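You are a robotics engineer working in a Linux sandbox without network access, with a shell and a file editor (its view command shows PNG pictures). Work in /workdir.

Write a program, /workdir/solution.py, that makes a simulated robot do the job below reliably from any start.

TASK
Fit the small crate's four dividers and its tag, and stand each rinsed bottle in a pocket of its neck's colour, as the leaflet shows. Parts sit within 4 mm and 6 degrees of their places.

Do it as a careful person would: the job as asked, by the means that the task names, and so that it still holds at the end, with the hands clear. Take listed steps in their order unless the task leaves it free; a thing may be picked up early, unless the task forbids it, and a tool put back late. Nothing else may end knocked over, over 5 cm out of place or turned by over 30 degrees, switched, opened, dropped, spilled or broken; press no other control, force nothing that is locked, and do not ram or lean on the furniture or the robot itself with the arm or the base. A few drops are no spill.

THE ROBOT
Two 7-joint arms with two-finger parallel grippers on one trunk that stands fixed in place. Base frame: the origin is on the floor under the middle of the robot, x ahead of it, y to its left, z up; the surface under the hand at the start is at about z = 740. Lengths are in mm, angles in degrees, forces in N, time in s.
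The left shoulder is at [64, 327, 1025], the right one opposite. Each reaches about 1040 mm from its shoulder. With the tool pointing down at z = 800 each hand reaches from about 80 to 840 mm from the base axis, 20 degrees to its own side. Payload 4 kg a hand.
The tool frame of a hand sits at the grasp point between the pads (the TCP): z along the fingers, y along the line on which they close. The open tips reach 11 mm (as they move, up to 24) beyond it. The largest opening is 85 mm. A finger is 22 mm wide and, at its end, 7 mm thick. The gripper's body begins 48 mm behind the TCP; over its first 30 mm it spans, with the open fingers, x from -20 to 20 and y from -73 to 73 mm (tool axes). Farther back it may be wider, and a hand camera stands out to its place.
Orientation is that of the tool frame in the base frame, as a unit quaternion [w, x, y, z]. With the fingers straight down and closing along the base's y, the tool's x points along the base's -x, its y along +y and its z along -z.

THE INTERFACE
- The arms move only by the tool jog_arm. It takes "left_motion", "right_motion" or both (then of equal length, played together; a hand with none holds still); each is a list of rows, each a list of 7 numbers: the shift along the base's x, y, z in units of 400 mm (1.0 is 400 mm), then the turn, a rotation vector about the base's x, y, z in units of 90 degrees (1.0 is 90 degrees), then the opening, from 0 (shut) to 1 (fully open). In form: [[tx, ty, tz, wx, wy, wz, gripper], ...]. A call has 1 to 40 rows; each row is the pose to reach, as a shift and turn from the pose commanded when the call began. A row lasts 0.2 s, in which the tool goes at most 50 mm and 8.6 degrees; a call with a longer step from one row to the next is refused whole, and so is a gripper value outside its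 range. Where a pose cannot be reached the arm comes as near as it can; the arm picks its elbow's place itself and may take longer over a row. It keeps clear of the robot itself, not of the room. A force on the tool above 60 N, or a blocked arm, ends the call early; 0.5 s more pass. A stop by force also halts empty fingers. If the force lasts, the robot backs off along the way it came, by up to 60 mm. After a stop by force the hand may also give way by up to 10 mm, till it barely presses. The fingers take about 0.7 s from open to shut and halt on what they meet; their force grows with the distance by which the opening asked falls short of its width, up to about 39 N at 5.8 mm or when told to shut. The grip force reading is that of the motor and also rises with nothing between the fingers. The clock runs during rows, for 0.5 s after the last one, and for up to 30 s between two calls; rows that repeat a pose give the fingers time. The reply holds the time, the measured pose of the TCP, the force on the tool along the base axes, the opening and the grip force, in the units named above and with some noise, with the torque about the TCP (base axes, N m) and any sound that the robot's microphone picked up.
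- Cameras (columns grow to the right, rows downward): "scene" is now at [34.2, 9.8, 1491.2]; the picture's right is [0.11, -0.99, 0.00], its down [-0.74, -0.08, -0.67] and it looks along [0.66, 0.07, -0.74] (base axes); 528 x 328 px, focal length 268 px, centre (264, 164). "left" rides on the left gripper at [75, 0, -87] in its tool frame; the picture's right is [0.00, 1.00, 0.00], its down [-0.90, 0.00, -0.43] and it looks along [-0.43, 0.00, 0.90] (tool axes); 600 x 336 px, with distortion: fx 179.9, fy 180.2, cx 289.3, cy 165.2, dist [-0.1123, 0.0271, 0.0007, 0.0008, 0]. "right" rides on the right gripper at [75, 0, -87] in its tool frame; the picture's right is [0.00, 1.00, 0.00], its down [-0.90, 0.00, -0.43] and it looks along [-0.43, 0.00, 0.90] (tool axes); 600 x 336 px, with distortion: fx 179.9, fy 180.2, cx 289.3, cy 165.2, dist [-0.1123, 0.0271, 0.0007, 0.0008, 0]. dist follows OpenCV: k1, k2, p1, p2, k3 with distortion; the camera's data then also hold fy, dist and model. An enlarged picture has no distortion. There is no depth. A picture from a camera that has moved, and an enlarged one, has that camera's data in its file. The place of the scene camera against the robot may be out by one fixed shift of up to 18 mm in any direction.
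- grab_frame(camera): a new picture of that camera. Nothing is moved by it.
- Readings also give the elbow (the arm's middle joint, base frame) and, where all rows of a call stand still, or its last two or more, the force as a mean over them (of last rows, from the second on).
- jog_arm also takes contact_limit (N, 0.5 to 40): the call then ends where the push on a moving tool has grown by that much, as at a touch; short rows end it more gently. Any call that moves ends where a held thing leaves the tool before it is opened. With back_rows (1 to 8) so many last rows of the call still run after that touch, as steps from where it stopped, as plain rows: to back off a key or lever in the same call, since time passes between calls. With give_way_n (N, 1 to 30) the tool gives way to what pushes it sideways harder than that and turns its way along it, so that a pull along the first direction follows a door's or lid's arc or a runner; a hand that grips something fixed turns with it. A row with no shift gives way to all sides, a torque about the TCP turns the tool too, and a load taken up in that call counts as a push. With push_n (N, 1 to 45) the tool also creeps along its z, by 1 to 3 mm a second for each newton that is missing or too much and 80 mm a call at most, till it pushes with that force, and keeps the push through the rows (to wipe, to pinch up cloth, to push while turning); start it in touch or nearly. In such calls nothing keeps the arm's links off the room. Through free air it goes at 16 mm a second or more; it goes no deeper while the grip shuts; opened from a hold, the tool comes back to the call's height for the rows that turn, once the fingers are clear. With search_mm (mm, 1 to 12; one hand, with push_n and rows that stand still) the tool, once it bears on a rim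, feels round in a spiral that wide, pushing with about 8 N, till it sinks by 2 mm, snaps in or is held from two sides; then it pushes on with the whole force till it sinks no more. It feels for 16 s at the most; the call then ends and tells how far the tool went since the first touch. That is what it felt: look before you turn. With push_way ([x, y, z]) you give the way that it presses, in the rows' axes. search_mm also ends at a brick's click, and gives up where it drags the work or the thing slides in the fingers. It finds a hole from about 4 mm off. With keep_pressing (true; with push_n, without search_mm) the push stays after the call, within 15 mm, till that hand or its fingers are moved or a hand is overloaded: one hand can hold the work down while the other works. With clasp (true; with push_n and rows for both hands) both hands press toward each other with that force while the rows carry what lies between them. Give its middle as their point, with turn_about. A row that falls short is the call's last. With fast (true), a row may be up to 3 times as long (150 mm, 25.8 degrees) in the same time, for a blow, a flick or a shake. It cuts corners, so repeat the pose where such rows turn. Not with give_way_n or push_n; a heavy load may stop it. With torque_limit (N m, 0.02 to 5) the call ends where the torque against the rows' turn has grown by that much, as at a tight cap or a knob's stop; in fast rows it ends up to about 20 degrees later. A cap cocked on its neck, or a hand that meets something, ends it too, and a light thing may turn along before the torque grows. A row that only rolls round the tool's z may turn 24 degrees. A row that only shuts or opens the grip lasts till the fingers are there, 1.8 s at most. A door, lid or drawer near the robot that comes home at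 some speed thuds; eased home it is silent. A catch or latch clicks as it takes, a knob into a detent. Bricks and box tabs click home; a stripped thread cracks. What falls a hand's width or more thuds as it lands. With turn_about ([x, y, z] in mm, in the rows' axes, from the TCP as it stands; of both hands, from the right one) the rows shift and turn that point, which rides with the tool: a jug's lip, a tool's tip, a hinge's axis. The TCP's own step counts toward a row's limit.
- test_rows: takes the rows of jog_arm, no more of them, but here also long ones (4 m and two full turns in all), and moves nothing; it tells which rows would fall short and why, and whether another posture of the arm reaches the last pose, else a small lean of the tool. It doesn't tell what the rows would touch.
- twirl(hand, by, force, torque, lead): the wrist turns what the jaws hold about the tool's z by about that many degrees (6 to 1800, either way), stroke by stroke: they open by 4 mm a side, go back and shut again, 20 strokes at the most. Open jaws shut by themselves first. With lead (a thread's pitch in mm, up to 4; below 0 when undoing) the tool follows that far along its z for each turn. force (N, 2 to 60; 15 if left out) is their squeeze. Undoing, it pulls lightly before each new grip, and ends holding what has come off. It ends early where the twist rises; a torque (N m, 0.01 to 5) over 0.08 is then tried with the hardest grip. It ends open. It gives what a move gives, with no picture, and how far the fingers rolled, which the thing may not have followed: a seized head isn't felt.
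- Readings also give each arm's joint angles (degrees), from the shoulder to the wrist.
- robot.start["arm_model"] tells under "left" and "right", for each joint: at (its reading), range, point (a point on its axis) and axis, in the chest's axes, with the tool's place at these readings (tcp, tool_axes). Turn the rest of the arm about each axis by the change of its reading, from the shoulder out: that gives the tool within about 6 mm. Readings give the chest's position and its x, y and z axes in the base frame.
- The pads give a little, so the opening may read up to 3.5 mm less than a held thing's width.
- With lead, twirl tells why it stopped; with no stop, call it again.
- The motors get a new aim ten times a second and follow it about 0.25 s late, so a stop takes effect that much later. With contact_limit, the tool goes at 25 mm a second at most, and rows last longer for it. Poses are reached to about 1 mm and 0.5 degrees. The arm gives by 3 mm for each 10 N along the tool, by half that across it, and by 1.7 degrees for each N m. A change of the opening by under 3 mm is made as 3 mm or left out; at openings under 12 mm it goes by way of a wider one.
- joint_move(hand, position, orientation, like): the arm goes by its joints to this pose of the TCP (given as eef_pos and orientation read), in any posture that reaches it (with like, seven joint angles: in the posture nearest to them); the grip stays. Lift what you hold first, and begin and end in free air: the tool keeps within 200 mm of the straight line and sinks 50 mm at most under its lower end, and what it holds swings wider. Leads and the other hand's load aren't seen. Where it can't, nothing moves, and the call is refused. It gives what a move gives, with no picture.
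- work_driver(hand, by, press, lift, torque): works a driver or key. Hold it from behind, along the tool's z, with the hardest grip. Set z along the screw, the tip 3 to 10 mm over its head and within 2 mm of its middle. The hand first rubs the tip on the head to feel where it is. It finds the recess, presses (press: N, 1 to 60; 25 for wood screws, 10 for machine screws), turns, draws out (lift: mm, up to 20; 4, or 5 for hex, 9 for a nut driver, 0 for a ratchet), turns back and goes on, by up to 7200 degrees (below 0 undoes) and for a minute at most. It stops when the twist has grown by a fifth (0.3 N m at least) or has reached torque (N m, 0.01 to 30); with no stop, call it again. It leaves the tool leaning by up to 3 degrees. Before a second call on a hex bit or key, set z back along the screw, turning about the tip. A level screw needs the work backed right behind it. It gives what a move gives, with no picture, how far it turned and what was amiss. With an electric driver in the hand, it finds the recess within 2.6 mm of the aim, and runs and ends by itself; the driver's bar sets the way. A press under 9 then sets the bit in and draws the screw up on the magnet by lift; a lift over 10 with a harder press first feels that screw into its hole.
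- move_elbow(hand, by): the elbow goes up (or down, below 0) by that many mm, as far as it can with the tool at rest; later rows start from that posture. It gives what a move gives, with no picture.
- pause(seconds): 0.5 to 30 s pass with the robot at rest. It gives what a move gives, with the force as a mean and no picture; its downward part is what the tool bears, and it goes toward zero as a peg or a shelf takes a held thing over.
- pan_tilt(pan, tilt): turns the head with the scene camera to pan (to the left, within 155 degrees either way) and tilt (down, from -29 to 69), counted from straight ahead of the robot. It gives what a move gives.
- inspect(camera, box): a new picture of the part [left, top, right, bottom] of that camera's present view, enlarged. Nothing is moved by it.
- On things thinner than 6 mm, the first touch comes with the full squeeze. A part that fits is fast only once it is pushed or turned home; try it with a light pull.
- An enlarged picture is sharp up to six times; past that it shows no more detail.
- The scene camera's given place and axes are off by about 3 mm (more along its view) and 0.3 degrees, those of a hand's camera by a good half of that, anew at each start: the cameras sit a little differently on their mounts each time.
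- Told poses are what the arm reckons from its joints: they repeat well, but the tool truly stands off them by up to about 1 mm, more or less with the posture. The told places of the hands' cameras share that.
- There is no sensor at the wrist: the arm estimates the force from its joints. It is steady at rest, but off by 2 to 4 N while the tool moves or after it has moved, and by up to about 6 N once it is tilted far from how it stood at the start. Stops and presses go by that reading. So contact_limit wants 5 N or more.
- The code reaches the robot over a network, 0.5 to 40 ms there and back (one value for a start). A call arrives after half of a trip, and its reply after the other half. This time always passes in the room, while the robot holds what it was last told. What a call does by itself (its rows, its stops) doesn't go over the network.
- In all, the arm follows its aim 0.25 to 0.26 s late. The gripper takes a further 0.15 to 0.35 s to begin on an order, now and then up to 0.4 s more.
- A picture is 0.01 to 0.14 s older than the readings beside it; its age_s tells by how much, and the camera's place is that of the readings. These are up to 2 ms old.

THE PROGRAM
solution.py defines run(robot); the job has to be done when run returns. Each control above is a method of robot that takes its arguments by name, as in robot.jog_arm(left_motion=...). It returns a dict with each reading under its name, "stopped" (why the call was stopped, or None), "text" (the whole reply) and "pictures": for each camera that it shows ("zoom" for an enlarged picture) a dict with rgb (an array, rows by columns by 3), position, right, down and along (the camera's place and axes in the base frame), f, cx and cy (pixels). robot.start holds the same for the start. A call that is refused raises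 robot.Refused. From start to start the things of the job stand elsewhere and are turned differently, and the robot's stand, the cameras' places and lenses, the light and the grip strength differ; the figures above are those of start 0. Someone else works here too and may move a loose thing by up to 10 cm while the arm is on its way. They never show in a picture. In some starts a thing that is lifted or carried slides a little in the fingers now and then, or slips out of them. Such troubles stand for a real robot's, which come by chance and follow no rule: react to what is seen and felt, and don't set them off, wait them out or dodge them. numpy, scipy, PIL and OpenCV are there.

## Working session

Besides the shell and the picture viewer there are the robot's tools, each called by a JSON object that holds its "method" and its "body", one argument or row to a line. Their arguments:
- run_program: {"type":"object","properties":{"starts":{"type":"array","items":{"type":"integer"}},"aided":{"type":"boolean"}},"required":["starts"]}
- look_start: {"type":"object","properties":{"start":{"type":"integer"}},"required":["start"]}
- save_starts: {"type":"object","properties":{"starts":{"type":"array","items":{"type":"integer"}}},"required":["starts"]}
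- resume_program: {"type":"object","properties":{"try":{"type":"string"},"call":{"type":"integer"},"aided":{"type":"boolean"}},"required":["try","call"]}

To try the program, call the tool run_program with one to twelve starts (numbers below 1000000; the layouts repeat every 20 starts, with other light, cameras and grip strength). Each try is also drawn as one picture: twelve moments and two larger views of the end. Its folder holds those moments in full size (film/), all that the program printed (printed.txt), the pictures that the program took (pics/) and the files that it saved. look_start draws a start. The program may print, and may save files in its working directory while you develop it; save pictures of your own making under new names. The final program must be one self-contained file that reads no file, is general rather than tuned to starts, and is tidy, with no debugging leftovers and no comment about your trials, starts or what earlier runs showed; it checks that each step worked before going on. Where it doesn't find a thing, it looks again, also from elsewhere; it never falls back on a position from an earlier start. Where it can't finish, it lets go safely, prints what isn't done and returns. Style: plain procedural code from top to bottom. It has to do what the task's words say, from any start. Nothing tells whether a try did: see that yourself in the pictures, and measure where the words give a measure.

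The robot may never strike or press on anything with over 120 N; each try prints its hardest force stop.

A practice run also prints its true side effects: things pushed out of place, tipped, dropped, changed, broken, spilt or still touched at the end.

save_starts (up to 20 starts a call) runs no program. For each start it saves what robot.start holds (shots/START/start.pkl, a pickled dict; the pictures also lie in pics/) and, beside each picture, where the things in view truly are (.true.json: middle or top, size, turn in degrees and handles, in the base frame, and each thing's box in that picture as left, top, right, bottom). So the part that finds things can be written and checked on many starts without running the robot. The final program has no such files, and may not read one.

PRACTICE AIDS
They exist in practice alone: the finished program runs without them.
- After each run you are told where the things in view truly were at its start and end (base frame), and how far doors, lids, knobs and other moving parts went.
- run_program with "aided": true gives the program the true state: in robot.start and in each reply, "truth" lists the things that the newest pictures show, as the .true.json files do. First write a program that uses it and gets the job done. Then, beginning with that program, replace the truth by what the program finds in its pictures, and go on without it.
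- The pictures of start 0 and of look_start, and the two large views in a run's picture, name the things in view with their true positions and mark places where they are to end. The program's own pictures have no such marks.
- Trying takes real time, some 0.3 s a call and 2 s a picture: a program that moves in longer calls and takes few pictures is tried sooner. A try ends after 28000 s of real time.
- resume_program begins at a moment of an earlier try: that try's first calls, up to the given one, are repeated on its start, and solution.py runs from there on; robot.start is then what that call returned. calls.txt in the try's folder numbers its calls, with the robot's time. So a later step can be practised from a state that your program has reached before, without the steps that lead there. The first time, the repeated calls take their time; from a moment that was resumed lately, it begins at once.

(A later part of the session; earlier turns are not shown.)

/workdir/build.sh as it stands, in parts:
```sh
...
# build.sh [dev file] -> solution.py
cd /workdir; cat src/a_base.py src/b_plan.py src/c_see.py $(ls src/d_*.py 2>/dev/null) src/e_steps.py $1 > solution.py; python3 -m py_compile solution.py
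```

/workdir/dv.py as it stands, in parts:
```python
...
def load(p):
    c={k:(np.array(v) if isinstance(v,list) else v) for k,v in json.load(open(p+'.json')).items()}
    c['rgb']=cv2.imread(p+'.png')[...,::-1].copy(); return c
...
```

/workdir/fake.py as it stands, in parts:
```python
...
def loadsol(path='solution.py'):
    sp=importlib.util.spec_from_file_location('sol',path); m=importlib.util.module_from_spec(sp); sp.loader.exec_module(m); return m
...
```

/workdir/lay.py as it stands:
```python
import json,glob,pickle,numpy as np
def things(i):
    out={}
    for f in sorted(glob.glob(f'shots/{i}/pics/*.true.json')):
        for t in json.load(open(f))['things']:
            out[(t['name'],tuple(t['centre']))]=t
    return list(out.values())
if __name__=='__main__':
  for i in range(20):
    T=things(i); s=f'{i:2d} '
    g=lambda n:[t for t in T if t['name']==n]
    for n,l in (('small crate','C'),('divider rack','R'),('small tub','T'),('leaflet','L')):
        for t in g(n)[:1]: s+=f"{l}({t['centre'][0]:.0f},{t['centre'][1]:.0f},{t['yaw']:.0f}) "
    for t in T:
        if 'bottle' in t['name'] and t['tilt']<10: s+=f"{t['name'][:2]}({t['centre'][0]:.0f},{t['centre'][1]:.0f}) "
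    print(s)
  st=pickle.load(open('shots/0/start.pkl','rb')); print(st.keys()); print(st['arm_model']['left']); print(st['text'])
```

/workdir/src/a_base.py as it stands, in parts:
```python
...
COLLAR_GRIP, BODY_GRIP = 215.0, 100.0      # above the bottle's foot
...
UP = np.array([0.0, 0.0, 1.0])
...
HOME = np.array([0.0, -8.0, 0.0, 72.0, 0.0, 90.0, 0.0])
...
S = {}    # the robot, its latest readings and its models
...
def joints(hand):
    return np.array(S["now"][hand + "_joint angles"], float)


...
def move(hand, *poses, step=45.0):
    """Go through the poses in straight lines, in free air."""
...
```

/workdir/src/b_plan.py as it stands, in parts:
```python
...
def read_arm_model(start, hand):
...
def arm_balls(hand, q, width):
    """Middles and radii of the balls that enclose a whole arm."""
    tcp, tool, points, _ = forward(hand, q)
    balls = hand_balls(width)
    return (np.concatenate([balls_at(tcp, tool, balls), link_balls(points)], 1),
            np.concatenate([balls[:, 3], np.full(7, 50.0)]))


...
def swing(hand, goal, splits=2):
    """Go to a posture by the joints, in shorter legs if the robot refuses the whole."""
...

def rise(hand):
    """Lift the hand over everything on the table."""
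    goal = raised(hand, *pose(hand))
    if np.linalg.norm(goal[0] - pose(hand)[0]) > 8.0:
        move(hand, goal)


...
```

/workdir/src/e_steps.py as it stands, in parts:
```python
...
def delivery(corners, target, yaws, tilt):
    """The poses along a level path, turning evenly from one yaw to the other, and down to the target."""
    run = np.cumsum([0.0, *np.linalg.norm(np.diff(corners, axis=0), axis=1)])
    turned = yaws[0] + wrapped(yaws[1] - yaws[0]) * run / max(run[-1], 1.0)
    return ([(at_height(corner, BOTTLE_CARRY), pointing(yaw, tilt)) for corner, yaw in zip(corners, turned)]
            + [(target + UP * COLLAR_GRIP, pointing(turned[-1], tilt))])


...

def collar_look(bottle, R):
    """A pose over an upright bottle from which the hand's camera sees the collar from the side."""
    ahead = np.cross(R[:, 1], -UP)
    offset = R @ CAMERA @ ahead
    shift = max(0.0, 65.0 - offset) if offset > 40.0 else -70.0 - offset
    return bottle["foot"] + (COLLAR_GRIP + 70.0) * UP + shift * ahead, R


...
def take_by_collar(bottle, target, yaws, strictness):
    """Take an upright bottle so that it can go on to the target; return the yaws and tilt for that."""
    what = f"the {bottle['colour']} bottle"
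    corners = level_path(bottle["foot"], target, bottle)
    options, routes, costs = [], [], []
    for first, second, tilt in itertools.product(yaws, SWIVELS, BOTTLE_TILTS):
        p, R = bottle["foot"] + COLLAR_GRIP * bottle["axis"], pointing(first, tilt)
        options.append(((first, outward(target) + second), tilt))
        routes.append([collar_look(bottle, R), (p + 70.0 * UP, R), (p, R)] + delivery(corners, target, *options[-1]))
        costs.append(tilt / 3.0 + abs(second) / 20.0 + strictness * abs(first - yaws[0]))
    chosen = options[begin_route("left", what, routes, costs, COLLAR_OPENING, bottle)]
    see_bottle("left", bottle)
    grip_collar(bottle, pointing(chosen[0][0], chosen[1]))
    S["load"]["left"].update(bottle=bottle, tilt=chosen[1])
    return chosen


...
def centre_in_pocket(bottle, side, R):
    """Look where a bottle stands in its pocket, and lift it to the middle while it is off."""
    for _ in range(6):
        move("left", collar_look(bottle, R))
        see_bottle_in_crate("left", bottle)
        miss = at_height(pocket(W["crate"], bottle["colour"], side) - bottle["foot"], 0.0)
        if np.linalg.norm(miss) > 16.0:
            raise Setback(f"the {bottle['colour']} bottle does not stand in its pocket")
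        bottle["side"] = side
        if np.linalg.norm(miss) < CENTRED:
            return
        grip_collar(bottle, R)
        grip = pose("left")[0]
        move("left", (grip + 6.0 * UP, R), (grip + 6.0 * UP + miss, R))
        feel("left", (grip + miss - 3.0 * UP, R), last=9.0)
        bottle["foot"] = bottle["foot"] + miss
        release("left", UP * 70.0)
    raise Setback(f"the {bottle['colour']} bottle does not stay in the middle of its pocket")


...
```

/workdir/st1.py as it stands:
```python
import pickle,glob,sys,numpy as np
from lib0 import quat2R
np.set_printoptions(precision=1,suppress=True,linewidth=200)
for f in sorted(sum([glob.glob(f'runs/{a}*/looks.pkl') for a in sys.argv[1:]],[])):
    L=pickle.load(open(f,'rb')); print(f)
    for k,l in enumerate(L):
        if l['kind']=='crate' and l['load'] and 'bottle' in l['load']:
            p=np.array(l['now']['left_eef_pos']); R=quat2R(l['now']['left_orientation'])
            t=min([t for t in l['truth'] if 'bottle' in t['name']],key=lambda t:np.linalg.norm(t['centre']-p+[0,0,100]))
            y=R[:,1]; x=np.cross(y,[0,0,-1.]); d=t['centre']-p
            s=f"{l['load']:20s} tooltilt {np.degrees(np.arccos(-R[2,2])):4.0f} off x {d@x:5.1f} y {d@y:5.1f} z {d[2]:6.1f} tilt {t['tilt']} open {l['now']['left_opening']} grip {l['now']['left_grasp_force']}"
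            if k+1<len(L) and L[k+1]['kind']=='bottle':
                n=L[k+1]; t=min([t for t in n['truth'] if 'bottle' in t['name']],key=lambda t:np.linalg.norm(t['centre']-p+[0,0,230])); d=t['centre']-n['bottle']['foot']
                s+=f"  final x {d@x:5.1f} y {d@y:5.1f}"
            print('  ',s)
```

```bash
cd /workdir && export OMP_NUM_THREADS=1 && python3 - <<'EOF'
import fake,pickle,numpy as np
np.set_printoptions(precision=0,suppress=True,linewidth=200)
m=fake.loadsol()
for i in range(20):
    st=pickle.load(open(f'shots/{i}/start.pkl','rb'))
    m.S['arm']={h:m.read_arm_model(st,h) for h in m.HANDS}
    s=f'{i:2d}'
    for h in m.HANDS:
        q0=np.array(st[h+'_joint angles']); f=np.linspace(0,1,30)[:,None]
        def ev(vias):
            Q=np.vstack([a+f*(b-a) for a,b in zip(vias[:-1],vias[1:])]); p,r=m.arm_balls(h,Q,85.)
            y=(p[...,1]+r).max(1); return np.array([y[0],y.max(),(p[...,2]-r).min()])
        via=q0+0.25*(m.HOME-q0); via[1]=np.clip(via[1],-12,12)
        s+=f' {h[0]} {q0} {ev([q0,m.HOME])}'+(f' via {ev([q0,via,m.HOME])}' if h=='left' else '')
    print(s)
EOF
```

```text
 0 l [124.4 -31.2  73.2  93.   30.   95.9 129.4] [ 549.9  561.2 1092.4] via [ 549.9  549.9 1092.4] r [ 19.5  21.4 -19.2  67.1   6.9  92.6 142.8] [ -13.5  -13.5 1100.7]
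 1 l [-10.1  17.6 -45.8  85.4  12.6  82.4 143.8] [ 408.9  408.9 1055.1] via [ 408.9  408.9 1055.1] r [ -8.7  17.7 -44.9  84.2  12.5  83.2 143.6] [ -88.8  -88.8 1059.8]
 2 l [-22.   15.1 -36.5  82.2   8.9  85.7 165.8] [ 426.   426.  1077.3] via [ 426.   426.  1077.3] r [  3.1  18.1 -34.   76.2  10.   88.6 144.1] [ -62.7  -62.7 1087.9]
 3 l [ -9.8  11.7 -36.8  87.7   7.1  83.  152.9] [ 400.5  405.3 1068.2] via [ 400.5  405.3 1068.2] r [ -2.6  19.2 -41.1  81.1  12.5  84.3 142. ] [ -67.6  -67.6 1062.3]
 4 l [ -8.4  27.6 -41.3  77.6  18.   81.3 147.6] [ 414.9  414.9 1023. ] via [ 414.9  414.9 1023. ] r [ -7.4  19.1 -44.8  85.8  13.6  80.7 141.9] [ -81.8  -81.8 1042.7]
 5 l [ -5.6  14.3 -37.7  79.2   8.7  89.4 148.7] [ 396.5  405.2 1099.9] via [ 396.5  405.2 1099.9] r [-10.9  30.8 -47.2  80.3  22.6  78.5 143.3] [-111.6 -111.6  997.4]
 6 l [ -1.4  12.4 -28.4  88.7   5.9  80.4 152.5] [ 388.2  405.2 1053.1] via [ 388.2  405.2 1053.1] r [-12.4  17.5 -49.7  81.   13.3  87.4 143.5] [ -94.4  -94.4 1084. ]
 7 l [ 14.3  20.7 -24.7  70.9   8.5  90.1 142.3] [ 370.9  405.2 1089.6] via [ 370.9  405.2 1089.6] r [-30.9  21.2 -72.5  85.5  20.1  88.  138.9] [-125.2 -125.2 1078.9]
 8 l [  6.8  18.8 -29.8  80.1   9.3  83.5 143.7] [ 379.4  405.1 1058.1] via [ 379.4  405.1 1058.1] r [-38.6  25.  -85.3  85.5  25.   92.  134.7] [-142.2 -132.4 1090.5]
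 9 l [ -8.8  16.1 -21.9  87.5   6.1  77.5 166.3] [ 403.2  405.2 1031.2] via [ 403.2  405.2 1031.2] r [ 15.7  22.4 -25.1  72.3   9.3  87.3 140.5] [ -11.4  -11.4 1069.3]
10 l [ -7.9  31.9 -48.   74.7  23.3  83.3 141.7] [ 417.6  417.6 1018.6] via [ 417.6  417.6 1018.6] r [-30.4  21.3 -72.2  85.3  20.3  88.  138.6] [-124.2 -124.2 1078.9]
11 l [-15.7  25.3 -46.   79.2  18.   82.9 150.3] [ 434.6  434.6 1039.3] via [ 434.6  434.6 1039.3] r [-11.2  28.7 -46.   78.   20.4  81.7 145.9] [-119.  -119.  1021.6]
12 l [-12.4  25.1 -40.2  83.   16.3  77.8 151.4] [ 424.2  424.2 1011.4] via [ 424.2  424.2 1011.4] r [-20.8  18.6 -59.9  81.7  16.   88.7 141.8] [-108.  -108.  1088.8]
13 l [123.6 -32.6  83.   83.9  32.8  98.8 143.8] [ 558.4  569.  1103.3] via [ 558.4  558.4 1103.3] r [ 21.5  23.2 -18.   73.9   7.   83.9 141.1] [   3.     3.  1048.6]
14 l [ -6.4  26.1 -36.1  78.8  15.2  80.  150.4] [ 406.9  406.9 1019.8] via [ 406.9  406.9 1019.8] r [-18.5  15.6 -51.1  88.6  12.2  81.6 146.6] [-118.3 -118.3 1055.6]
15 l [-39.5  34.3 -77.2  90.9  33.7  82.1 139.6] [ 535.7  535.7 1004.6] via [ 535.7  535.7 1004.6] r [  5.5  22.4 -35.7  80.8  13.   81.  138.8] [ -35.6  -35.6 1035.7]
16 l [-21.1  21.1 -42.7  87.4  14.4  77.1 157. ] [ 439.6  439.6 1019.2] via [ 439.6  439.6 1019.2] r [ 16.7  22.3 -21.7  80.1   8.2  79.  141.6] [ -15.8  -15.8 1025.2]
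17 l [  1.4  18.8 -37.2  75.5  11.2  89.3 142.8] [ 384.7  405.2 1090.5] via [ 384.7  405.2 1090.5] r [-15.1  25.4 -45.2  79.9  17.9  81.9 150.3] [-145.7 -145.7 1033.6]
18 l [  25.8   18.8   36.    80.4  -11.    84.3 -170.2] [ 398.8  444.4 1058.1] via [ 398.8  444.5 1058.1] r [ -6.6  15.9 -39.4  87.2  10.2  80.5 146.7] [ -96.7  -96.7 1048.5]
19 l [-32.7  25.1 -80.8  83.   24.8  92.4 133.9] [ 482.6  482.6 1092.9] via [ 482.6  482.6 1093.1] r [-29.7  29.2 -66.4  81.   26.6  86.7 144.6] [-173.6 -162.1 1048.5]
```

```bash
cd /workdir && export OMP_NUM_THREADS=1 && cat > ed.py <<'EOF'
def sub(path, old, new, count=1):
    s=open(path).read(); assert s.count(old)>=1,(path,old); assert count!=1 or s.count(old)==1,(path,old,s.count(old)); open(path,'w').write(s.replace(old,new))
def between(path, start, end, new):
    s=open(path).read(); i=s.index(start); j=s.index(end,i) if end else len(s); open(path,'w').write(s[:i]+new+s[j:])
A,B,C,E,D='src/a_base.py','src/b_plan.py','src/c_see.py','src/e_steps.py','src/dev.py'
EOF
python3 - <<'EOF'
from ed import *
sub(B,'''        rise(hand)
        swing(hand, HOME)
''','''        rise(hand)
        if joints(hand)[1] < -25.0:        # the upper arm leans out: raise it before it swings round
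            swing(hand, joints(hand) + (HOME - joints(hand)) * [0.25, 0.85, 0.25, 0.25, 0.25, 0.25, 0.25])
        swing(hand, HOME)
''')
sub(E,'''        routes.append([collar_look(bottle, R), (p + 70.0 * UP, R), (p, R)] + delivery(corners, target, *options[-1]))
''','''        way = delivery(corners, target, *options[-1])
        routes.append([collar_look(bottle["foot"], R), (p + 70.0 * UP, R), (p, R), *way,
                       (way[-1][0] + 70.0 * UP, way[-1][1]), collar_look(target, way[-1][1])])
''')
sub(E,'def collar_look(bottle, R):','def collar_look(foot, R):')
sub(E,'return bottle["foot"] + (COLLAR_GRIP + 70.0)','return foot + (COLLAR_GRIP + 70.0)')
sub(E,'move("left", collar_look(bottle, R))','move("left", collar_look(bottle["foot"], R))')
EOF
./build.sh src/dev.py && (python3 fake.py 0 1 2 3 4 5 6 7 8 9 > v/f1.txt 2>&1 & python3 fake.py 10 11 12 13 14 15 16 17 18 19 > v/f2.txt 2>&1; wait; cat v/f1.txt v/f2.txt | cut -c1-140); grep -c OVER v/fake*.txt | tr '\n' ' '
```

```text
0 t=691 cpu=21 maxy=572/582 [' [-82.8]'] costs 11 23 18 9 16 8 3 25 10 77 12 15 15 40 6 10 12 3 5 23 30 23 | The dividers, the bottles and t
1 t=708 cpu=20 maxy=477/492 [' [-110.7]'] costs 5 16 89 32 23 1 3 4 8 8 5 14 13 11 12 6 6 38 2 9 31 1000 31 | The dividers, the bottles and 
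2 t=686 cpu=16 maxy=500/516 [' [116.5]'] costs 4 12 3 1 5 5 5 9 5 43 13 14 7 6 9 38 2 8 1000 23 23 | The dividers, the bottles and the tag a
3 t=693 cpu=20 maxy=577/588 [' [-92.]'] costs 11 24 89 21 8 8 8 37 9 11 19 14 10 19 6 12 25 3 13 37 51 37 | The dividers, the bottles and th
4 t=667 cpu=16 maxy=490/506 [' [157.4]'] costs 4 11 3 1 4 8 3 8 5 7 13 8 42 5 23 10 1 15 70 24 24 | The dividers, the bottles and the tag ar
5 t=666 cpu=16 maxy=530/546 [' [171.8]'] costs 4 10 3 1 6 11 6 9 10 3 13 14 4 5 13 45 1 13 30 25 25 | The dividers, the bottles and the tag 
6 t=675 cpu=14 maxy=447/463 [' [147.8]'] costs 4 10 2 1 5 5 12 9 11 45 13 14 8 5 14 7 2 19 1000 23 23 | The dividers, the bottles and the ta
7 t=671 cpu=15 maxy=421/450 [' [135.7]'] costs 4 4 2 1 7 12 3 11 15 5 15 18 6 12 43 66 8 16 1000 23 23 | The dividers, the bottles and the t
8 t=671 cpu=14 maxy=433/450 [' [98.9]'] costs 8 11 3 3 4 11 6 9 6 40 14 16 12 5 18 15 2 14 1000 23 23 | The dividers, the bottles and the ta
9 t=684 cpu=16 maxy=530/538 [' [26.7]'] costs 11 17 4 3 6 10 17 9 12 15 13 19 42 6 18 19 3 20 1000 35 35 | The dividers, the bottles and the
10 t=659 cpu=18 maxy=430/450 [' [14.7]'] costs 11 17 3 24 3 4 15 9 114 18 14 10 11 6 11 4 3 7 24 24 24 | The dividers, the bottles and the t
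11 t=678 cpu=16 maxy=467/473 [' [5.7]'] costs 11 17 13 5 10 14 12 10 10 18 15 11 13 7 19 55 3 44 1000 46 46 | The dividers, the bottles and 
12 t=682 cpu=16 maxy=426/450 [' [18.9]'] costs 11 16 19 7 12 16 13 12 10 18 19 12 26 7 37 27 3 110 1000 31 31 | The dividers, the bottles an
13 t=703 cpu=19 maxy=558/536 [' [-124.]'] costs 7 17 30 11 6 7 6 14 8 10 17 13 13 13 6 17 38 2 14 28 1000 28 | The dividers, the bottles and
14 t=678 cpu=17 maxy=425/450 [' [50.1]'] costs 11 12 10 4 10 13 15 9 10 20 14 11 13 6 18 27 3 40 1000 27 27 | The dividers, the bottles and 
15 t=681 cpu=15 maxy=535/536 [' [179.3]'] costs 4 11 3 1 7 12 23 8 11 3 12 8 43 6 28 5 2 15 42 24 24 | The dividers, the bottles and the tag
16 t=695 cpu=17 maxy=490/501 [' [20.9]'] costs 4 17 1000 1 3 2 4 6 8 8 5 33 13 14 18 5 10 14 1 11 35 1000 35 | The dividers, the bottles and
      Setback with the long divider: the left hand has no clear way to the long divider
17 t=674 cpu=17 maxy=467/473 [' [121.5]'] costs 4 10 2 1 6 4 7 9 11 14 13 8 44 6 19 29 1 15 1000 23 23 | The dividers, the bottles and the t
18 t=682 cpu=17 maxy=507/517 [' [-57.]'] costs 11 20 32 0 1 5 4 34 8 5 3 13 11 21 6 4 12 2 9 34 42 34 | The dividers, the bottles and the ta
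19 t=668 cpu=16 maxy=541/557 [' [100.7]'] costs 4 11 3 2 4 4 6 9 6 9 14 10 42 6 15 15 3 17 1000 23 23 | The dividers, the bottles and the ta
v/fake0.txt:15 v/fake1.txt:0 v/fake10.txt:0 v/fake11.txt:0 v/fake12.txt:0 v/fake13.txt:15 v/fake14.txt:0 v/fake15.txt:7 v/fake16.txt:0 v/fake17.txt:0 v/fake18.txt:0 v/fake19.txt:2 v/fake2.txt:0 v/fake3.txt:0 v/fake4.txt:0 v/fake5.txt:0 v/fake6.txt:0 v/fake7.txt:0 v/fake8.txt:0 v/fake9.txt:0 
```

{"method": "run_program", "body": {
  "starts": [36,23,20,33],
  "aided": true
}}

```text
start 36: the program ran to its end; ended at 790 s after 592 calls; force stops 0; side effects: none; picture: runs/010_start36/film.png
truly, at the start (base frame, mm): small crate middle [630.0, 214.0, 800.0], turned 79.0 degrees; long divider middle [380.0, 102.0, 803.0], turned -91.0 degrees; short divider middle [347.0, 183.0, 803.0], turned -91.0 degrees; short divider middle [344.0, 23.0, 803.0], turned -91.0 degrees; short divider middle [313.0, 184.0, 803.0], turned -91.0 degrees; crate tag middle [310.0, 24.0, 785.0], turned -91.0 degrees; green-necked bottle middle [478.0, -245.0, 772.0], turned 86.0 degrees; green-necked bottle middle [443.0, 102.0, 854.0], turned 95.0 degrees; orange-necked bottle middle [467.0, -396.0, 772.0], turned -94.0 degrees; orange-necked bottle middle [403.0, 462.0, 854.0], turned -155.0 degrees; pink-necked bottle middle [492.0, -170.0, 772.0], turned 86.0 degrees; pink-necked bottle middle [557.0, 445.0, 854.0], turned 57.0 degrees; purple-necked bottle middle [481.0, -321.0, 772.0], turned 86.0 degrees; purple-necked bottle middle [342.0, 365.0, 854.0], turned 126.0 degrees; small tub middle [479.0, -283.0, 775.0], turned -94.0 degrees; leaflet middle [759.0, -179.0, 873.0], turned -89.0 degrees
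truly, at the end (base frame, mm): small crate middle [630.0, 214.0, 800.0], turned 79.0 degrees; long divider middle [629.0, 210.0, 801.0], turned -101.0 degrees; short divider middle [630.0, 209.0, 801.0], turned -11.0 degrees; short divider middle [616.0, 142.0, 801.0], turned -11.0 degrees; short divider middle [643.0, 278.0, 801.0], turned -11.0 degrees; crate tag middle [658.0, 356.0, 852.0], turned 169.0 degrees; green-necked bottle middle [576.0, 113.0, 860.0], turned -22.0 degrees; green-necked bottle middle [645.0, 101.0, 860.0], turned 104.0 degrees; orange-necked bottle middle [589.0, 184.0, 860.0], turned 172.0 degrees; orange-necked bottle middle [657.0, 170.0, 860.0], turned 69.0 degrees; pink-necked bottle middle [601.0, 249.0, 860.0], turned 151.0 degrees; pink-necked bottle middle [669.0, 237.0, 860.0], turned 60.0 degrees; purple-necked bottle middle [615.0, 318.0, 860.0], turned 129.0 degrees; purple-necked bottle middle [684.0, 306.0, 860.0], turned -143.0 degrees
truly, parts that move: marble slides from 0 (shut) to 53 (open) mm: -0 at the start, -0 to -0 on the way, -0 at the end
0.  24. -91.] change [0. 0. 0.] 0
  #556 t=753.5 jog l p=[300.3, 24.2, 854.8] F=[1.4, 2.1, 0.7] M=[-0.32, 0.11, -0.21] o=62.2 q=[54, 24, -5, 119, 20, 34, -74]  
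  #557 t=755.5 jog l p=[307.1, 24.2, 819.1] F=[1.3, -0.9, -0.3] M=[0.12, 0.22, -0.03] o=62.2 q=[55, 29, -3, 121, 22, 27, -76] lim 
  #558 t=757.3 jog l p=[306.9, 24.4, 820.1] F=[2.1, -2.1, 0.4] M=[0.36, 0.23, -0.08] o=50.0 q=[55, 28, -3, 121, 22, 27, -76]  
  #559 t=759.6 jog l p=[306.7, 24.2, 1059.9] F=[0.2, 0.0, 1.0] M=[-0.02, 0.14, -0.17] o=50.0 q=[50, 8, -9, 96, 10, 71, -60]  
  #560 t=763.8 jog l p=[652.8, 383.4, 1060.0] F=[-0.9, 1.8, 0.7] M=[-0.17, -0.15, -0.14] o=50.0 q=[-17, 48, -25, 35, 9, 102, 102]  
  #561 t=765.5 jog l p=[659.6, 366.9, 939.9] F=[0.2, 0.7, 0.8] M=[-0.01, 0.04, -0.15] o=50.0 q=[-18, 50, -25, 54, 9, 81, 101]  
CRATE [629.1 209.6  79. ] change [0. 0. 0.] [('crate tag', [659.0, 364.0, 905.0], 169.0, 0)]
  #566 t=767.6 jog l p=[658.8, 363.3, 920.9] F=[1.3, 1.9, 2.5] M=[-0.14, 0.19, -0.11] o=50.0 q=[-18, 50, -25, 57, 9, 78, 100]  
  #567 t=768.8 jog l p=[657.2, 355.2, 920.5] F=[0.8, 2.0, 0.6] M=[-0.13, 0.2, -0.22] o=50.0 q=[-18, 50, -25, 58, 9, 77, 100]  
  #568 t=771.6 jog l p=[657.4, 355.4, 892.1] F=[2.1, 0.1, 1.0] M=[0.13, 0.32, -0.11] o=50.0 q=[-18, 51, -24, 60, 10, 74, 100] lim 
  #569 t=773.0 jog l p=[657.4, 355.4, 892.1] F=[2.1, 0.1, 1.1] M=[0.13, 0.32, -0.1] o=62.2 q=[-18, 51, -24, 60, 10, 74, 100]  
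  #570 t=774.3 jog l p=[657.6, 355.5, 931.9] F=[0.0, -0.3, 0.3] M=[0.09, -0.01, -0.15] o=62.2 q=[-18, 49, -25, 56, 9, 79, 100]  
  #571 t=776.0 jog l p=[657.8, 355.4, 932.2] F=[-0.8, -0.2, 1.7] M=[0.17, -0.09, -0.2] o=0.0 q=[-18, 49, -25, 56, 9, 79, 100]  
  #572 t=777.1 jog l p=[657.7, 356.3, 931.9] F=[-0.3, 0.2, 1.0] M=[0.08, 0.01, -0.14] o=0.0 q=[-18, 49, -25, 56, 9, 79, 100]  
  #573 t=779.5 jog l p=[657.9, 356.5, 914.5] F=[0.5, -0.1, 2.0] M=[0.07, 0.16, -0.15] o=0.0 q=[-18, 50, -25, 58, 9, 77, 100] lim stopped in row 9 (left hand): the force on the tool changed by as much as was asked; the c
  #574 t=780.6 jog l p=[657.5, 356.6, 943.7] F=[1.8, -0.6, -0.3] M=[0.07, 0.31, -0.2] o=0.0 q=[-18, 49, -25, 55, 9, 81, 100]  
  #575 t=782.1 jog l p=[657.3, 356.2, 1042.0] F=[1.3, -0.5, 1.6] M=[0.07, 0.22, -0.19] o=0.0 q=[-15, 47, -25, 40, 8, 97, 100]  
  #576 t=787.8 joi l p=[419.2, 328.8, 1301.0] F=[0.7, 0.5, 0.8] M=[-0.07, 0.21, -0.1] o=0.0 q=[-3, -8, -2, 72, -1, 90, 1]  
The dividers, the bottles and the tag are in the crate.
SURVEY [629.1 209.6  79. ] 0 8 501.0 reach [20.9]

start 23: the program ran to its end; ended at 745 s after 544 calls; force stops 0; side effects: none; picture: runs/010_start23/film.png
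truly, at the start (base frame, mm): small crate middle [778.0, 255.0, 800.0], turned -87.0 degrees; long divider middle [567.0, 181.0, 803.0], turned -69.0 degrees; short divider middle [507.0, 244.0, 803.0], turned -69.0 degrees; short divider middle [564.0, 95.0, 803.0], turned -69.0 degrees; short divider middle [475.0, 232.0, 803.0], turned -69.0 degrees; crate tag middle [532.0, 83.0, 785.0], turned -69.0 degrees; green-necked bottle middle [588.0, -172.0, 772.0], turned 98.0 degrees; green-necked bottle middle [641.0, 549.0, 854.0], turned 113.0 degrees; orange-necked bottle middle [610.0, -322.0, 772.0], turned -82.0 degrees; orange-necked bottle middle [612.0, 385.0, 854.0], turned 149.0 degrees; pink-necked bottle middle [585.0, -96.0, 772.0], turned 98.0 degrees; pink-necked bottle middle [738.0, 480.0, 854.0], turned 174.0 degrees; purple-necked bottle middle [607.0, -246.0, 772.0], turned 98.0 degrees; purple-necked bottle middle [520.0, 393.0, 854.0], turned 68.0 degrees; small tub middle [598.0, -209.0, 775.0], turned -82.0 degrees; divider rack middle [535.0, 169.0, 753.0], turned -69.0 degrees
truly, at the end (base frame, mm): small crate middle [716.0, 274.0, 800.0], turned -102.0 degrees; long divider middle [717.0, 278.0, 801.0], turned 78.0 degrees; short divider middle [717.0, 278.0, 801.0], turned -12.0 degrees; short divider middle [731.0, 346.0, 801.0], turned 168.0 degrees; short divider middle [704.0, 211.0, 801.0], turned -12.0 degrees; crate tag middle [688.0, 135.0, 852.0], turned -12.0 degrees; green-necked bottle middle [705.0, 386.0, 860.0], turned 3.0 degrees; green-necked bottle middle [773.0, 372.0, 860.0], turned 15.0 degrees; orange-necked bottle middle [692.0, 318.0, 860.0], turned 166.0 degrees; orange-necked bottle middle [758.0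, 305.0, 860.0], turned 166.0 degrees; pink-necked bottle middle [675.0, 252.0, 860.0], turned 151.0 degrees; pink-necked bottle middle [744.0, 238.0, 860.0], turned -157.0 degrees; purple-necked bottle middle [662.0, 183.0, 860.0], turned -143.0 degrees; purple-necked bottle middle [729.0, 170.0, 860.0], turned 102.0 degrees
truly, parts that move: marble slides from 0 (shut) to 53 (open) mm: -0 at the start, -0 to -0 on the way, -0 at the end
 -53]  
TAG [532.  82. -69.] change [ 0. -1.  0.] 0
  #508 t=708.1 jog l p=[522.9, 79.3, 855.3] F=[1.4, -0.5, 1.0] M=[0.26, 0.27, -0.01] o=62.0 q=[41, 37, 13, 93, 0, 45, -53]  
  #509 t=710.1 jog l p=[529.7, 80.9, 820.4] F=[3.0, -2.1, 2.6] M=[0.19, 0.46, 0.1] o=62.0 q=[40, 41, 12, 94, 0, 40, -52] lim 
  #510 t=712.1 jog l p=[529.6, 80.8, 820.5] F=[3.3, -2.1, 2.7] M=[0.19, 0.51, 0.11] o=50.0 q=[40, 41, 12, 94, 0, 40, -52]  
  #511 t=715.2 jog l p=[529.1, 80.9, 1059.2] F=[-0.1, -0.1, 1.4] M=[0.2, 0.05, -0.23] o=50.0 q=[41, 26, 13, 71, 2, 77, -50]  
  #512 t=718.2 jog l p=[627.6, 127.9, 1059.5] F=[1.2, -2.2, -0.5] M=[0.6, 0.08, -0.11] o=50.0 q=[32, 46, 25, 37, -8, 100, -93]  
  #513 t=720.1 jog l p=[683.7, 121.4, 939.9] F=[2.7, -0.1, 1.7] M=[0.02, 0.15, -0.15] o=50.0 q=[30, 57, 24, 36, -10, 90, -94]  
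CRATE [ 716.9  278.4 -102. ] change [0. 0. 0.] [('crate tag', [684.0, 124.0, 905.0], -12.0, 0)]
  #518 t=722.3 jog l p=[684.5, 125.5, 920.5] F=[1.7, -0.5, 1.3] M=[0.16, 0.28, -0.12] o=50.0 q=[30, 57, 24, 40, -10, 86, -93]  
  #519 t=723.4 jog l p=[686.4, 132.8, 920.1] F=[0.6, -0.9, 2.0] M=[0.03, 0.25, -0.07] o=50.0 q=[29, 57, 24, 40, -10, 86, -93]  
  #520 t=726.4 jog l p=[686.4, 133.1, 891.2] F=[1.3, -1.9, 2.7] M=[0.13, 0.18, 0.06] o=50.0 q=[30, 58, 24, 44, -10, 82, -93] lim 
  #521 t=727.7 jog l p=[686.4, 133.1, 891.2] F=[1.3, -1.8, 2.6] M=[0.15, 0.18, 0.05] o=62.0 q=[30, 58, 24, 44, -10, 82, -93]  
  #522 t=729.0 jog l p=[686.4, 133.4, 932.0] F=[1.9, 0.3, 2.4] M=[-0.02, 0.22, -0.02] o=62.0 q=[29, 57, 24, 39, -10, 88, -93]  
  #523 t=730.7 jog l p=[686.2, 133.2, 931.8] F=[1.9, 0.1, 2.3] M=[0.0, 0.22, -0.02] o=0.0 q=[29, 57, 24, 39, -10, 88, -93]  
  #524 t=731.8 jog l p=[686.4, 132.3, 931.6] F=[1.7, 0.7, 2.0] M=[-0.05, 0.21, -0.01] o=0.0 q=[29, 57, 24, 38, -10, 88, -93]  
  #525 t=734.3 jog l p=[686.6, 131.5, 914.1] F=[0.2, -1.6, 1.2] M=[0.4, 0.04, -0.07] o=0.0 q=[29, 57, 24, 41, -10, 85, -93] lim stopped in row 9 (left hand): the force on the tool changed by as much as was asked; the c
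  #526 t=735.5 jog l p=[686.1, 132.1, 943.9] F=[1.4, -1.1, 1.1] M=[0.1, 0.21, 0.01] o=0.0 q=[29, 56, 24, 37, -10, 90, -93]  
  #527 t=737.0 jog l p=[646.2, 148.3, 1041.1] F=[2.5, -2.4, 1.8] M=[0.39, 0.31, 0.01] o=0.0 q=[29, 47, 24, 37, -8, 98, -91]  
  #528 t=742.3 joi l p=[419.4, 328.5, 1300.5] F=[1.6, -1.2, 1.5] M=[0.14, 0.18, 0.01] o=0.0 q=[3, -8, 2, 72, 1, 90, -1]  
The dividers, the bottles and the tag are in the crate.
SURVEY [ 716.9  278.4 -102. ] 0 8 588.0 reach [16.6]

start 20: the program ran to its end; ended at 785 s after 581 calls; force stops 0; side effects: none; picture: runs/010_start20/film.png
truly, at the start (base frame, mm): small crate middle [759.0, 243.0, 800.0], turned -175.0 degrees; long divider middle [510.0, 144.0, 803.0], turned -89.0 degrees; short divider middle [475.0, 223.0, 803.0], turned -89.0 degrees; short divider middle [478.0, 63.0, 803.0], turned -89.0 degrees; short divider middle [441.0, 223.0, 803.0], turned -89.0 degrees; crate tag middle [444.0, 63.0, 785.0], turned -89.0 degrees; green-necked bottle middle [599.0, -194.0, 772.0], turned 98.0 degrees; green-necked bottle middle [847.0, 444.0, 854.0], turned -62.0 degrees; orange-necked bottle middle [620.0, -345.0, 772.0], turned -82.0 degrees; orange-necked bottle middle [507.0, 419.0, 854.0], turned 63.0 degrees; pink-necked bottle middle [597.0, -118.0, 772.0], turned 98.0 degrees; pink-necked bottle middle [675.0, 543.0, 854.0], turned -168.0 degrees; purple-necked bottle middle [617.0, -268.0, 772.0], turned 98.0 degrees; purple-necked bottle middle [746.0, 417.0, 854.0], turned 20.0 degrees; small tub middle [608.0, -231.0, 775.0], turned -82.0 degrees; divider rack middle [476.0, 143.0, 753.0], turned -89.0 degrees
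truly, at the end (base frame, mm): small crate middle [721.0, 221.0, 800.0], turned -145.0 degrees; long divider middle [724.0, 223.0, 801.0], turned -145.0 degrees; short divider middle [781.0, 263.0, 801.0], turned 125.0 degrees; short divider middle [725.0, 224.0, 801.0], turned -55.0 degrees; short divider middle [668.0, 184.0, 801.0], turned -55.0 degrees; crate tag middle [606.0, 138.0, 853.0], turned 125.0 degrees; green-necked bottle middle [789.0, 312.0, 860.0], turned -13.0 degrees; green-necked bottle middle [830.0, 253.0, 860.0], turned -74.0 degrees; orange-necked bottle middle [734.0, 272.0, 860.0], turned 133.0 degrees; orange-necked bottle middle [774.0, 215.0, 860.0], turned 41.0 degrees; pink-necked bottle middle [677.0, 233.0, 860.0], turned -163.0 degrees; pink-necked bottle middle [717.0, 175.0, 860.0], turned 110.0 degrees; purple-necked bottle middle [621.0, 192.0, 860.0], turned 164.0 degrees; purple-necked bottle middle [660.0, 135.0, 860.0], turned 19.0 degrees
truly, parts that move: marble slides from 0 (shut) to 53 (open) mm: -0 at the start, -0 to -0 on the way, -0 at the end
og l p=[446.9, 62.9, 819.7] F=[-2.2, -1.5, -0.3] M=[-0.02, -0.22, -0.01] o=62.4 q=[34, 42, 4, 90, -10, 56, -25] lim 
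  #546 t=749.6 jog l p=[446.9, 62.9, 819.9] F=[-2.2, -1.5, -0.1] M=[0.0, -0.22, 0.0] o=50.1 q=[34, 42, 4, 90, -10, 56, -25]  
  #547 t=751.9 jog l p=[446.8, 63.3, 1060.4] F=[-1.0, -1.2, -2.3] M=[-0.01, -0.08, -0.14] o=50.1 q=[34, 28, 5, 67, -8, 93, -30]  
  #548 t=756.8 jog l p=[561.8, 113.9, 1059.5] F=[-2.4, -0.9, -2.2] M=[-0.1, -0.42, -0.11] o=50.1 q=[20, 33, -18, 61, 20, 87, 91]  
  #549 t=758.1 jog l p=[578.3, 121.6, 1059.9] F=[-1.8, -0.9, -1.5] M=[-0.05, -0.21, -0.03] o=50.1 q=[16, 33, -22, 62, 21, 84, 109]  
  #550 t=760.0 jog l p=[592.6, 132.0, 939.8] F=[-1.6, -0.8, -0.8] M=[0.02, -0.23, -0.19] o=50.1 q=[14, 38, -21, 75, 24, 66, 106]  
CRATE [ 724.7  223.6 -145. ] change [0. 0. 0.] [('crate tag', [596.0, 133.0, 906.0], 125.0, 0)]
  #555 t=762.1 jog l p=[595.9, 134.2, 920.4] F=[-2.5, -0.6, -2.4] M=[0.09, -0.36, -0.09] o=50.1 q=[14, 40, -20, 77, 25, 63, 105]  
  #556 t=763.2 jog l p=[602.2, 137.7, 920.9] F=[-4.0, -1.4, -2.2] M=[0.06, -0.27, -0.12] o=50.1 q=[13, 40, -20, 75, 24, 64, 106]  
  #557 t=766.1 jog l p=[602.5, 137.9, 891.5] F=[-3.7, -2.8, -0.6] M=[-0.22, -0.03, -0.01] o=50.1 q=[13, 42, -20, 78, 26, 60, 105] lim 
  #558 t=767.4 jog l p=[603.3, 138.7, 891.3] F=[-0.8, -1.1, -1.6] M=[-0.11, -0.14, -0.09] o=61.9 q=[13, 42, -20, 78, 26, 60, 105]  
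  #559 t=768.7 jog l p=[603.0, 138.4, 932.0] F=[-1.5, -1.0, -1.7] M=[0.07, -0.05, -0.17] o=61.9 q=[13, 40, -21, 74, 24, 65, 107]  
  #560 t=770.6 jog l p=[602.9, 138.3, 932.0] F=[-1.8, -0.8, -1.8] M=[0.04, -0.08, -0.17] o=0.0 q=[13, 40, -21, 74, 24, 65, 107]  
  #561 t=771.7 jog l p=[601.8, 138.0, 932.1] F=[-1.8, -1.0, -2.7] M=[0.16, -0.17, -0.21] o=0.0 q=[13, 39, -21, 75, 24, 65, 107]  
  #562 t=774.2 jog l p=[602.4, 138.0, 913.6] F=[-0.5, -1.8, -0.5] M=[0.15, 0.0, -0.01] o=0.0 q=[13, 40, -20, 76, 25, 62, 106] lim stopped in row 9 (left hand): the force on the tool changed by as much as was asked; the c
  #563 t=775.3 jog l p=[601.9, 137.8, 943.6] F=[-0.8, -0.5, -4.1] M=[-0.02, 0.01, -0.24] o=0.0 q=[12, 39, -21, 74, 24, 66, 107]  
  #564 t=776.8 jog l p=[601.8, 137.9, 1041.5] F=[-0.5, -1.0, -1.6] M=[-0.03, -0.13, -0.1] o=0.0 q=[13, 35, -22, 61, 22, 82, 111]  
  #565 t=783.0 joi l p=[419.4, 328.5, 1301.1] F=[0.6, 0.0, -1.8] M=[-0.04, 0.06, -0.29] o=0.0 q=[-1, -8, -1, 72, 0, 90, 0]  
The dividers, the bottles and the tag are in the crate.
SURVEY [ 724.7  223.6 -145. ] 0 8 582.0 reach [26.1]

start 33: the program ran to its end; ended at 730 s after 521 calls; force stops 0; side effects: none; picture: runs/010_start33/film.png
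truly, at the start (base frame, mm): small crate middle [669.0, 219.0, 800.0], turned 3.0 degrees; long divider middle [466.0, 209.0, 803.0], turned -91.0 degrees; short divider middle [434.0, 289.0, 803.0], turned -91.0 degrees; short divider middle [430.0, 129.0, 803.0], turned -91.0 degrees; short divider middle [400.0, 290.0, 803.0], turned -91.0 degrees; crate tag middle [396.0, 130.0, 785.0], turned -91.0 degrees; green-necked bottle middle [585.0, -169.0, 772.0], turned 83.0 degrees; green-necked bottle middle [543.0, 394.0, 854.0], turned -116.0 degrees; orange-necked bottle middle [565.0, -320.0, 772.0], turned -97.0 degrees; orange-necked bottle middle [431.0, 416.0, 854.0], turned 96.0 degrees; pink-necked bottle middle [602.0, -95.0, 772.0], turned 83.0 degrees; pink-necked bottle middle [762.0, 446.0, 854.0], turned 26.0 degrees; purple-necked bottle middle [583.0, -245.0, 772.0], turned 83.0 degrees; purple-necked bottle middle [467.0, 497.0, 854.0], turned -81.0 degrees; divider rack middle [432.0, 209.0, 753.0], turned -91.0 degrees; small tub middle [584.0, -207.0, 775.0], turned -97.0 degrees
truly, at the end (base frame, mm): small crate middle [674.0, 223.0, 800.0], turned 93.0 degrees; long divider middle [675.0, 218.0, 801.0], turned -87.0 degrees; short divider middle [674.0, 219.0, 801.0], turned 3.0 degrees; short divider middle [679.0, 150.0, 801.0], turned -177.0 degrees; short divider middle [671.0, 288.0, 801.0], turned 3.0 degrees; green-necked bottle middle [644.0, 115.0, 860.0], turned -21.0 degrees; green-necked bottle middle [716.0, 116.0, 860.0], turned -140.0 degrees; orange-necked bottle middle [643.0, 183.0, 860.0], turned 98.0 degrees; orange-necked bottle middle [711.0, 185.0, 860.0], turned 45.0 degrees; pink-necked bottle middle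 [640.0, 251.0, 860.0], turned 177.0 degrees; pink-necked bottle middle [708.0, 255.0, 860.0], turned -43.0 degrees; purple-necked bottle middle [634.0, 321.0, 860.0], turned -131.0 degrees; purple-necked bottle middle [705.0, 324.0, 860.0], turned -179.0 degrees
truly, parts that move: marble slides from 0 (shut) to 53 (open) mm: -0 at the start, -0 to -0 on the way, -0 at the end
30. -91.] change [0. 0. 0.] 0
  #485 t=694.7 jog l p=[405.2, 130.4, 854.9] F=[0.0, 0.3, 1.2] M=[0.04, -0.03, 0.11] o=62.0 q=[10, 35, -24, 102, 10, 55, -37]  
  #486 t=696.6 jog l p=[398.9, 130.0, 820.1] F=[-0.5, 0.2, 1.2] M=[0.2, -0.22, 0.06] o=62.0 q=[10, 38, -24, 105, 13, 49, -40] lim 
  #487 t=698.4 jog l p=[399.0, 129.9, 820.1] F=[-0.5, 0.3, 1.1] M=[0.19, -0.22, 0.06] o=49.9 q=[10, 38, -24, 105, 13, 49, -40]  
  #488 t=700.7 jog l p=[398.7, 130.0, 1060.3] F=[-1.6, -0.5, 0.0] M=[0.2, -0.28, -0.13] o=49.9 q=[8, 21, -28, 82, 4, 88, -34]  
  #489 t=704.8 jog l p=[662.9, 396.8, 1059.4] F=[-1.0, -0.5, 1.2] M=[0.11, -0.25, -0.05] o=49.9 q=[-12, 46, -2, 36, -8, 99, -84]  
  #490 t=706.5 jog l p=[665.2, 378.2, 940.1] F=[-1.1, 0.6, 0.8] M=[-0.1, -0.12, 0.04] o=49.9 q=[-12, 46, -4, 57, -7, 78, -83]  
CRATE [674.2 218.5  93. ] change [0. 0. 0.] [('crate tag', [666.0, 376.0, 905.0], 2.0, 0)]
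  #495 t=708.7 jog l p=[665.2, 374.3, 920.6] F=[0.3, 1.0, 1.5] M=[-0.05, -0.03, 0.11] o=49.9 q=[-11, 47, -4, 59, -7, 75, -83]  
  #496 t=709.8 jog l p=[666.0, 366.6, 920.7] F=[0.6, 1.9, 1.7] M=[-0.1, 0.04, -0.06] o=49.9 q=[-10, 47, -4, 59, -7, 75, -84]  
  #497 t=712.7 jog l p=[666.3, 366.8, 891.5] F=[1.0, 1.2, 0.8] M=[0.03, 0.16, 0.03] o=49.9 q=[-10, 48, -4, 62, -7, 71, -83] lim 
  #498 t=714.0 jog l p=[666.3, 366.9, 891.5] F=[0.8, 0.8, 0.7] M=[-0.02, 0.01, -0.05] o=62.0 q=[-11, 49, -4, 62, -7, 71, -83]  
  #499 t=715.3 jog l p=[666.5, 367.0, 932.0] F=[0.4, 1.0, -0.5] M=[-0.17, -0.16, -0.28] o=62.0 q=[-10, 47, -4, 58, -8, 77, -83]  
  #500 t=717.0 jog l p=[666.5, 367.0, 932.2] F=[0.3, 0.9, -0.8] M=[-0.17, -0.17, -0.28] o=0.0 q=[-10, 47, -4, 58, -8, 77, -83]  
  #501 t=718.1 jog l p=[666.3, 368.1, 932.1] F=[0.3, 0.1, -0.7] M=[-0.04, -0.18, -0.09] o=0.0 q=[-11, 47, -4, 58, -8, 77, -83]  
  #502 t=720.5 jog l p=[666.9, 368.2, 913.3] F=[-0.1, 0.7, 2.1] M=[0.01, -0.05, 0.0] o=0.0 q=[-11, 48, -4, 60, -8, 74, -83] lim stopped in row 9 (left hand): the force on the tool changed by as much as was asked; the c
  #503 t=721.6 jog l p=[666.0, 368.2, 943.4] F=[0.5, 0.6, -0.7] M=[-0.07, 0.01, -0.06] o=0.0 q=[-10, 46, -4, 56, -8, 79, -83]  
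  #504 t=723.1 jog l p=[665.7, 368.4, 1042.5] F=[-0.3, 0.1, 0.0] M=[0.06, -0.01, -0.18] o=0.0 q=[-10, 45, -3, 40, -8, 95, -86]  
  #505 t=728.1 joi l p=[419.7, 328.7, 1301.4] F=[0.4, 0.1, 1.3] M=[-0.05, 0.23, -0.11] o=0.0 q=[1, -8, 0, 72, 0, 90, 0]  
The dividers, the bottles and the tag are in the crate.
SURVEY [674.2 218.5  93. ] 0 8 536.0 reach [43.6]
```

```bash
cd /workdir
cat > rs.sh <<'EOF'
#!/bin/sh
for d in runs/$1*; do echo "$d: $(grep MISS $d/printed.txt | cut -d' ' -f2 | tr '\n' ' ')"; grep -h -E "^Setback|^While|^Not done|TEXT|Traceback" $d/printed.txt | cut -c1-200 | head -${2:-12}
python3 - $d <<'PY'
import sys,re,numpy as np
for l in open(sys.argv[1]+'/printed.txt'):
    m=re.search(r'change \[([^\]]*)\]',l)
    if m and np.abs(np.array(m.group(1).split(),float)).max()>7: print('    ',l[:120].strip())
PY
done
EOF
chmod +x rs.sh; ./rs.sh 010; sed -i "s/L\[k+1\]\['kind'\]=='bottle'/L[k+1]['kind']=='placed'/" st1.py; python3 st1.py 010 | cut -c1-120; grep -c "does not go\|lim stopped" runs/010*/printed.txt; du -sh runs; df -h /workdir | tail -1
```

```text
runs/010_start20: 5.8 2.4 1.8 3.3 1.0 3.4 3.1 2.3 1.3 0.9 0.9 1.0 1.0 1.0 
runs/010_start23: 3.5 0.9 2.8 0.9 0.1 1.5 0.7 1.0 5.2 0.2 1.4 
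runs/010_start33: 2.1 2.0 3.1 1.0 1.6 1.1 3.1 2.0 1.8 1.0 
runs/010_start36: 3.1 2.2 3.1 1.8 1.6 2.4 2.4 1.0 1.7 2.6 1.3 1.3 1.9 0.2 
Setback with the long divider: the left hand has no clear way to the long divider
runs/010_start20/looks.pkl
   the green bottle     tooltilt   40 off x   2.3 y  -0.2 z -101.4 tilt 2 open 35.6 grip 26.7  final x   5.3 y  -1.4
   the green bottle     tooltilt   27 off x   0.9 y   0.3 z -100.5 tilt 1 open 36.7 grip 26.3  final x   2.9 y  -0.3
   the orange bottle    tooltilt   27 off x   1.6 y  -0.4 z -101.0 tilt 1 open 37.2 grip 26.8  final x   3.1 y   0.8
   the orange bottle    tooltilt   27 off x  -0.3 y  -1.3 z -101.3 tilt 0 open 36.1 grip 27.0  final x   1.3 y  -0.7
   the pink bottle      tooltilt   40 off x   1.3 y  -0.0 z -100.3 tilt 1 open 35.6 grip 26.7  final x   1.0 y   0.5
   the pink bottle      tooltilt   14 off x   0.3 y   0.2 z -100.8 tilt 0 open 36.7 grip 26.7  final x   0.2 y  -0.4
   the purple bottle    tooltilt   27 off x   0.1 y   0.7 z -100.8 tilt 0 open 36.4 grip 26.6  final x   0.2 y   1.0
   the purple bottle    tooltilt    0 off x   0.7 y  -0.5 z -101.0 tilt 0 open 35.6 grip 26.6  final x   0.6 y  -0.5
runs/010_start23/looks.pkl
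   the green bottle     tooltilt   40 off x  -0.5 y   1.7 z -101.9 tilt 1 open 35.5 grip 21.7  final x  -0.9 y   3.0
   the green bottle     tooltilt   14 off x   0.0 y   0.4 z -101.0 tilt 1 open 35.5 grip 22.0  final x  -0.6 y   2.4
   the orange bottle    tooltilt   27 off x   1.4 y  -0.2 z -101.2 tilt 0 open 36.0 grip 21.5  final x  -0.2 y  -0.0
   the orange bottle    tooltilt   14 off x   1.6 y   0.5 z -102.8 tilt 1 open 35.2 grip 19.0  final x  -0.0 y   2.0
   the pink bottle      tooltilt   27 off x   1.8 y  -0.3 z -104.8 tilt 0 open 36.5 grip 21.6  final x   0.6 y  -0.1
   the pink bottle      tooltilt   14 off x   0.1 y   0.3 z -101.0 tilt 0 open 36.5 grip 22.4  final x  -0.9 y   0.1
   the purple bottle    tooltilt   27 off x   1.0 y   2.1 z -101.9 tilt 2 open 36.0 grip 22.2  final x   2.6 y   3.9
   the purple bottle    tooltilt   14 off x  -0.3 y  -0.6 z -102.3 tilt 0 open 35.2 grip 22.0  final x  -0.5 y   1.2
runs/010_start33/looks.pkl
   the green bottle     tooltilt   27 off x   1.1 y  -0.3 z -101.4 tilt 1 open 36.9 grip 28.7  final x   2.2 y   0.7
   the green bottle     tooltilt   14 off x  -0.2 y  -0.4 z -100.6 tilt 0 open 35.6 grip 29.2  final x  -2.3 y  -1.1
   the orange bottle    tooltilt   14 off x   1.7 y  -0.1 z -100.8 tilt 1 open 36.9 grip 28.7  final x   2.9 y  -0.3
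   the orange bottle    tooltilt   14 off x   0.6 y  -0.4 z -101.5 tilt 0 open 36.3 grip 28.7  final x   0.8 y  -1.4
   the pink bottle      tooltilt   27 off x  -0.2 y   0.1 z -100.6 tilt 0 open 37.2 grip 29.2  final x   0.4 y  -0.7
   the pink bottle      tooltilt    0 off x   0.3 y  -1.0 z -100.9 tilt 1 open 36.0 grip 29.2  final x   1.3 y  -1.7
   the purple bottle    tooltilt   40 off x   1.5 y  -0.9 z -100.9 tilt 0 open 35.6 grip 29.3  final x   1.6 y  -1.0
   the purple bottle    tooltilt    0 off x  -0.3 y   0.1 z -105.1 tilt 0 open 34.4 grip 28.6  final x   0.4 y  -0.7
runs/010_start36/looks.pkl
   the green bottle     tooltilt   14 off x   0.7 y  -0.5 z -101.3 tilt 1 open 36.6 grip 21.6  final x   2.9 y   0.3
   the green bottle     tooltilt    0 off x   0.5 y   0.3 z -101.7 tilt 0 open 34.8 grip 22.0  final x   0.2 y   0.9
   the orange bottle    tooltilt   40 off x  -1.3 y  -1.3 z -101.0 tilt 1 open 35.1 grip 21.4  final x  -1.5 y  -1.9
   the orange bottle    tooltilt    0 off x   0.4 y  -0.5 z -101.0 tilt 0 open 35.9 grip 21.5  final x   0.1 y  -1.5
   the pink bottle      tooltilt   27 off x   1.3 y  -0.4 z -100.8 tilt 1 open 37.7 grip 21.8  final x   1.7 y  -0.7
   the pink bottle      tooltilt    0 off x   0.2 y   0.3 z -100.6 tilt 0 open 35.9 grip 22.2  final x   0.4 y   1.4
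   the purple bottle    tooltilt   14 off x   0.4 y  -0.5 z -101.7 tilt 1 open 36.6 grip 21.7  final x   0.9 y   0.4
   the purple bottle    tooltilt    0 off x   0.3 y  -0.2 z -101.0 tilt 0 open 35.1 grip 21.5  final x   0.0 y   0.4
runs/010_start20/printed.txt:15
runs/010_start23/printed.txt:16
runs/010_start33/printed.txt:14
runs/010_start36/printed.txt:17
372M	runs
/dev/vda        252G  1.9G   80G   3% /
```

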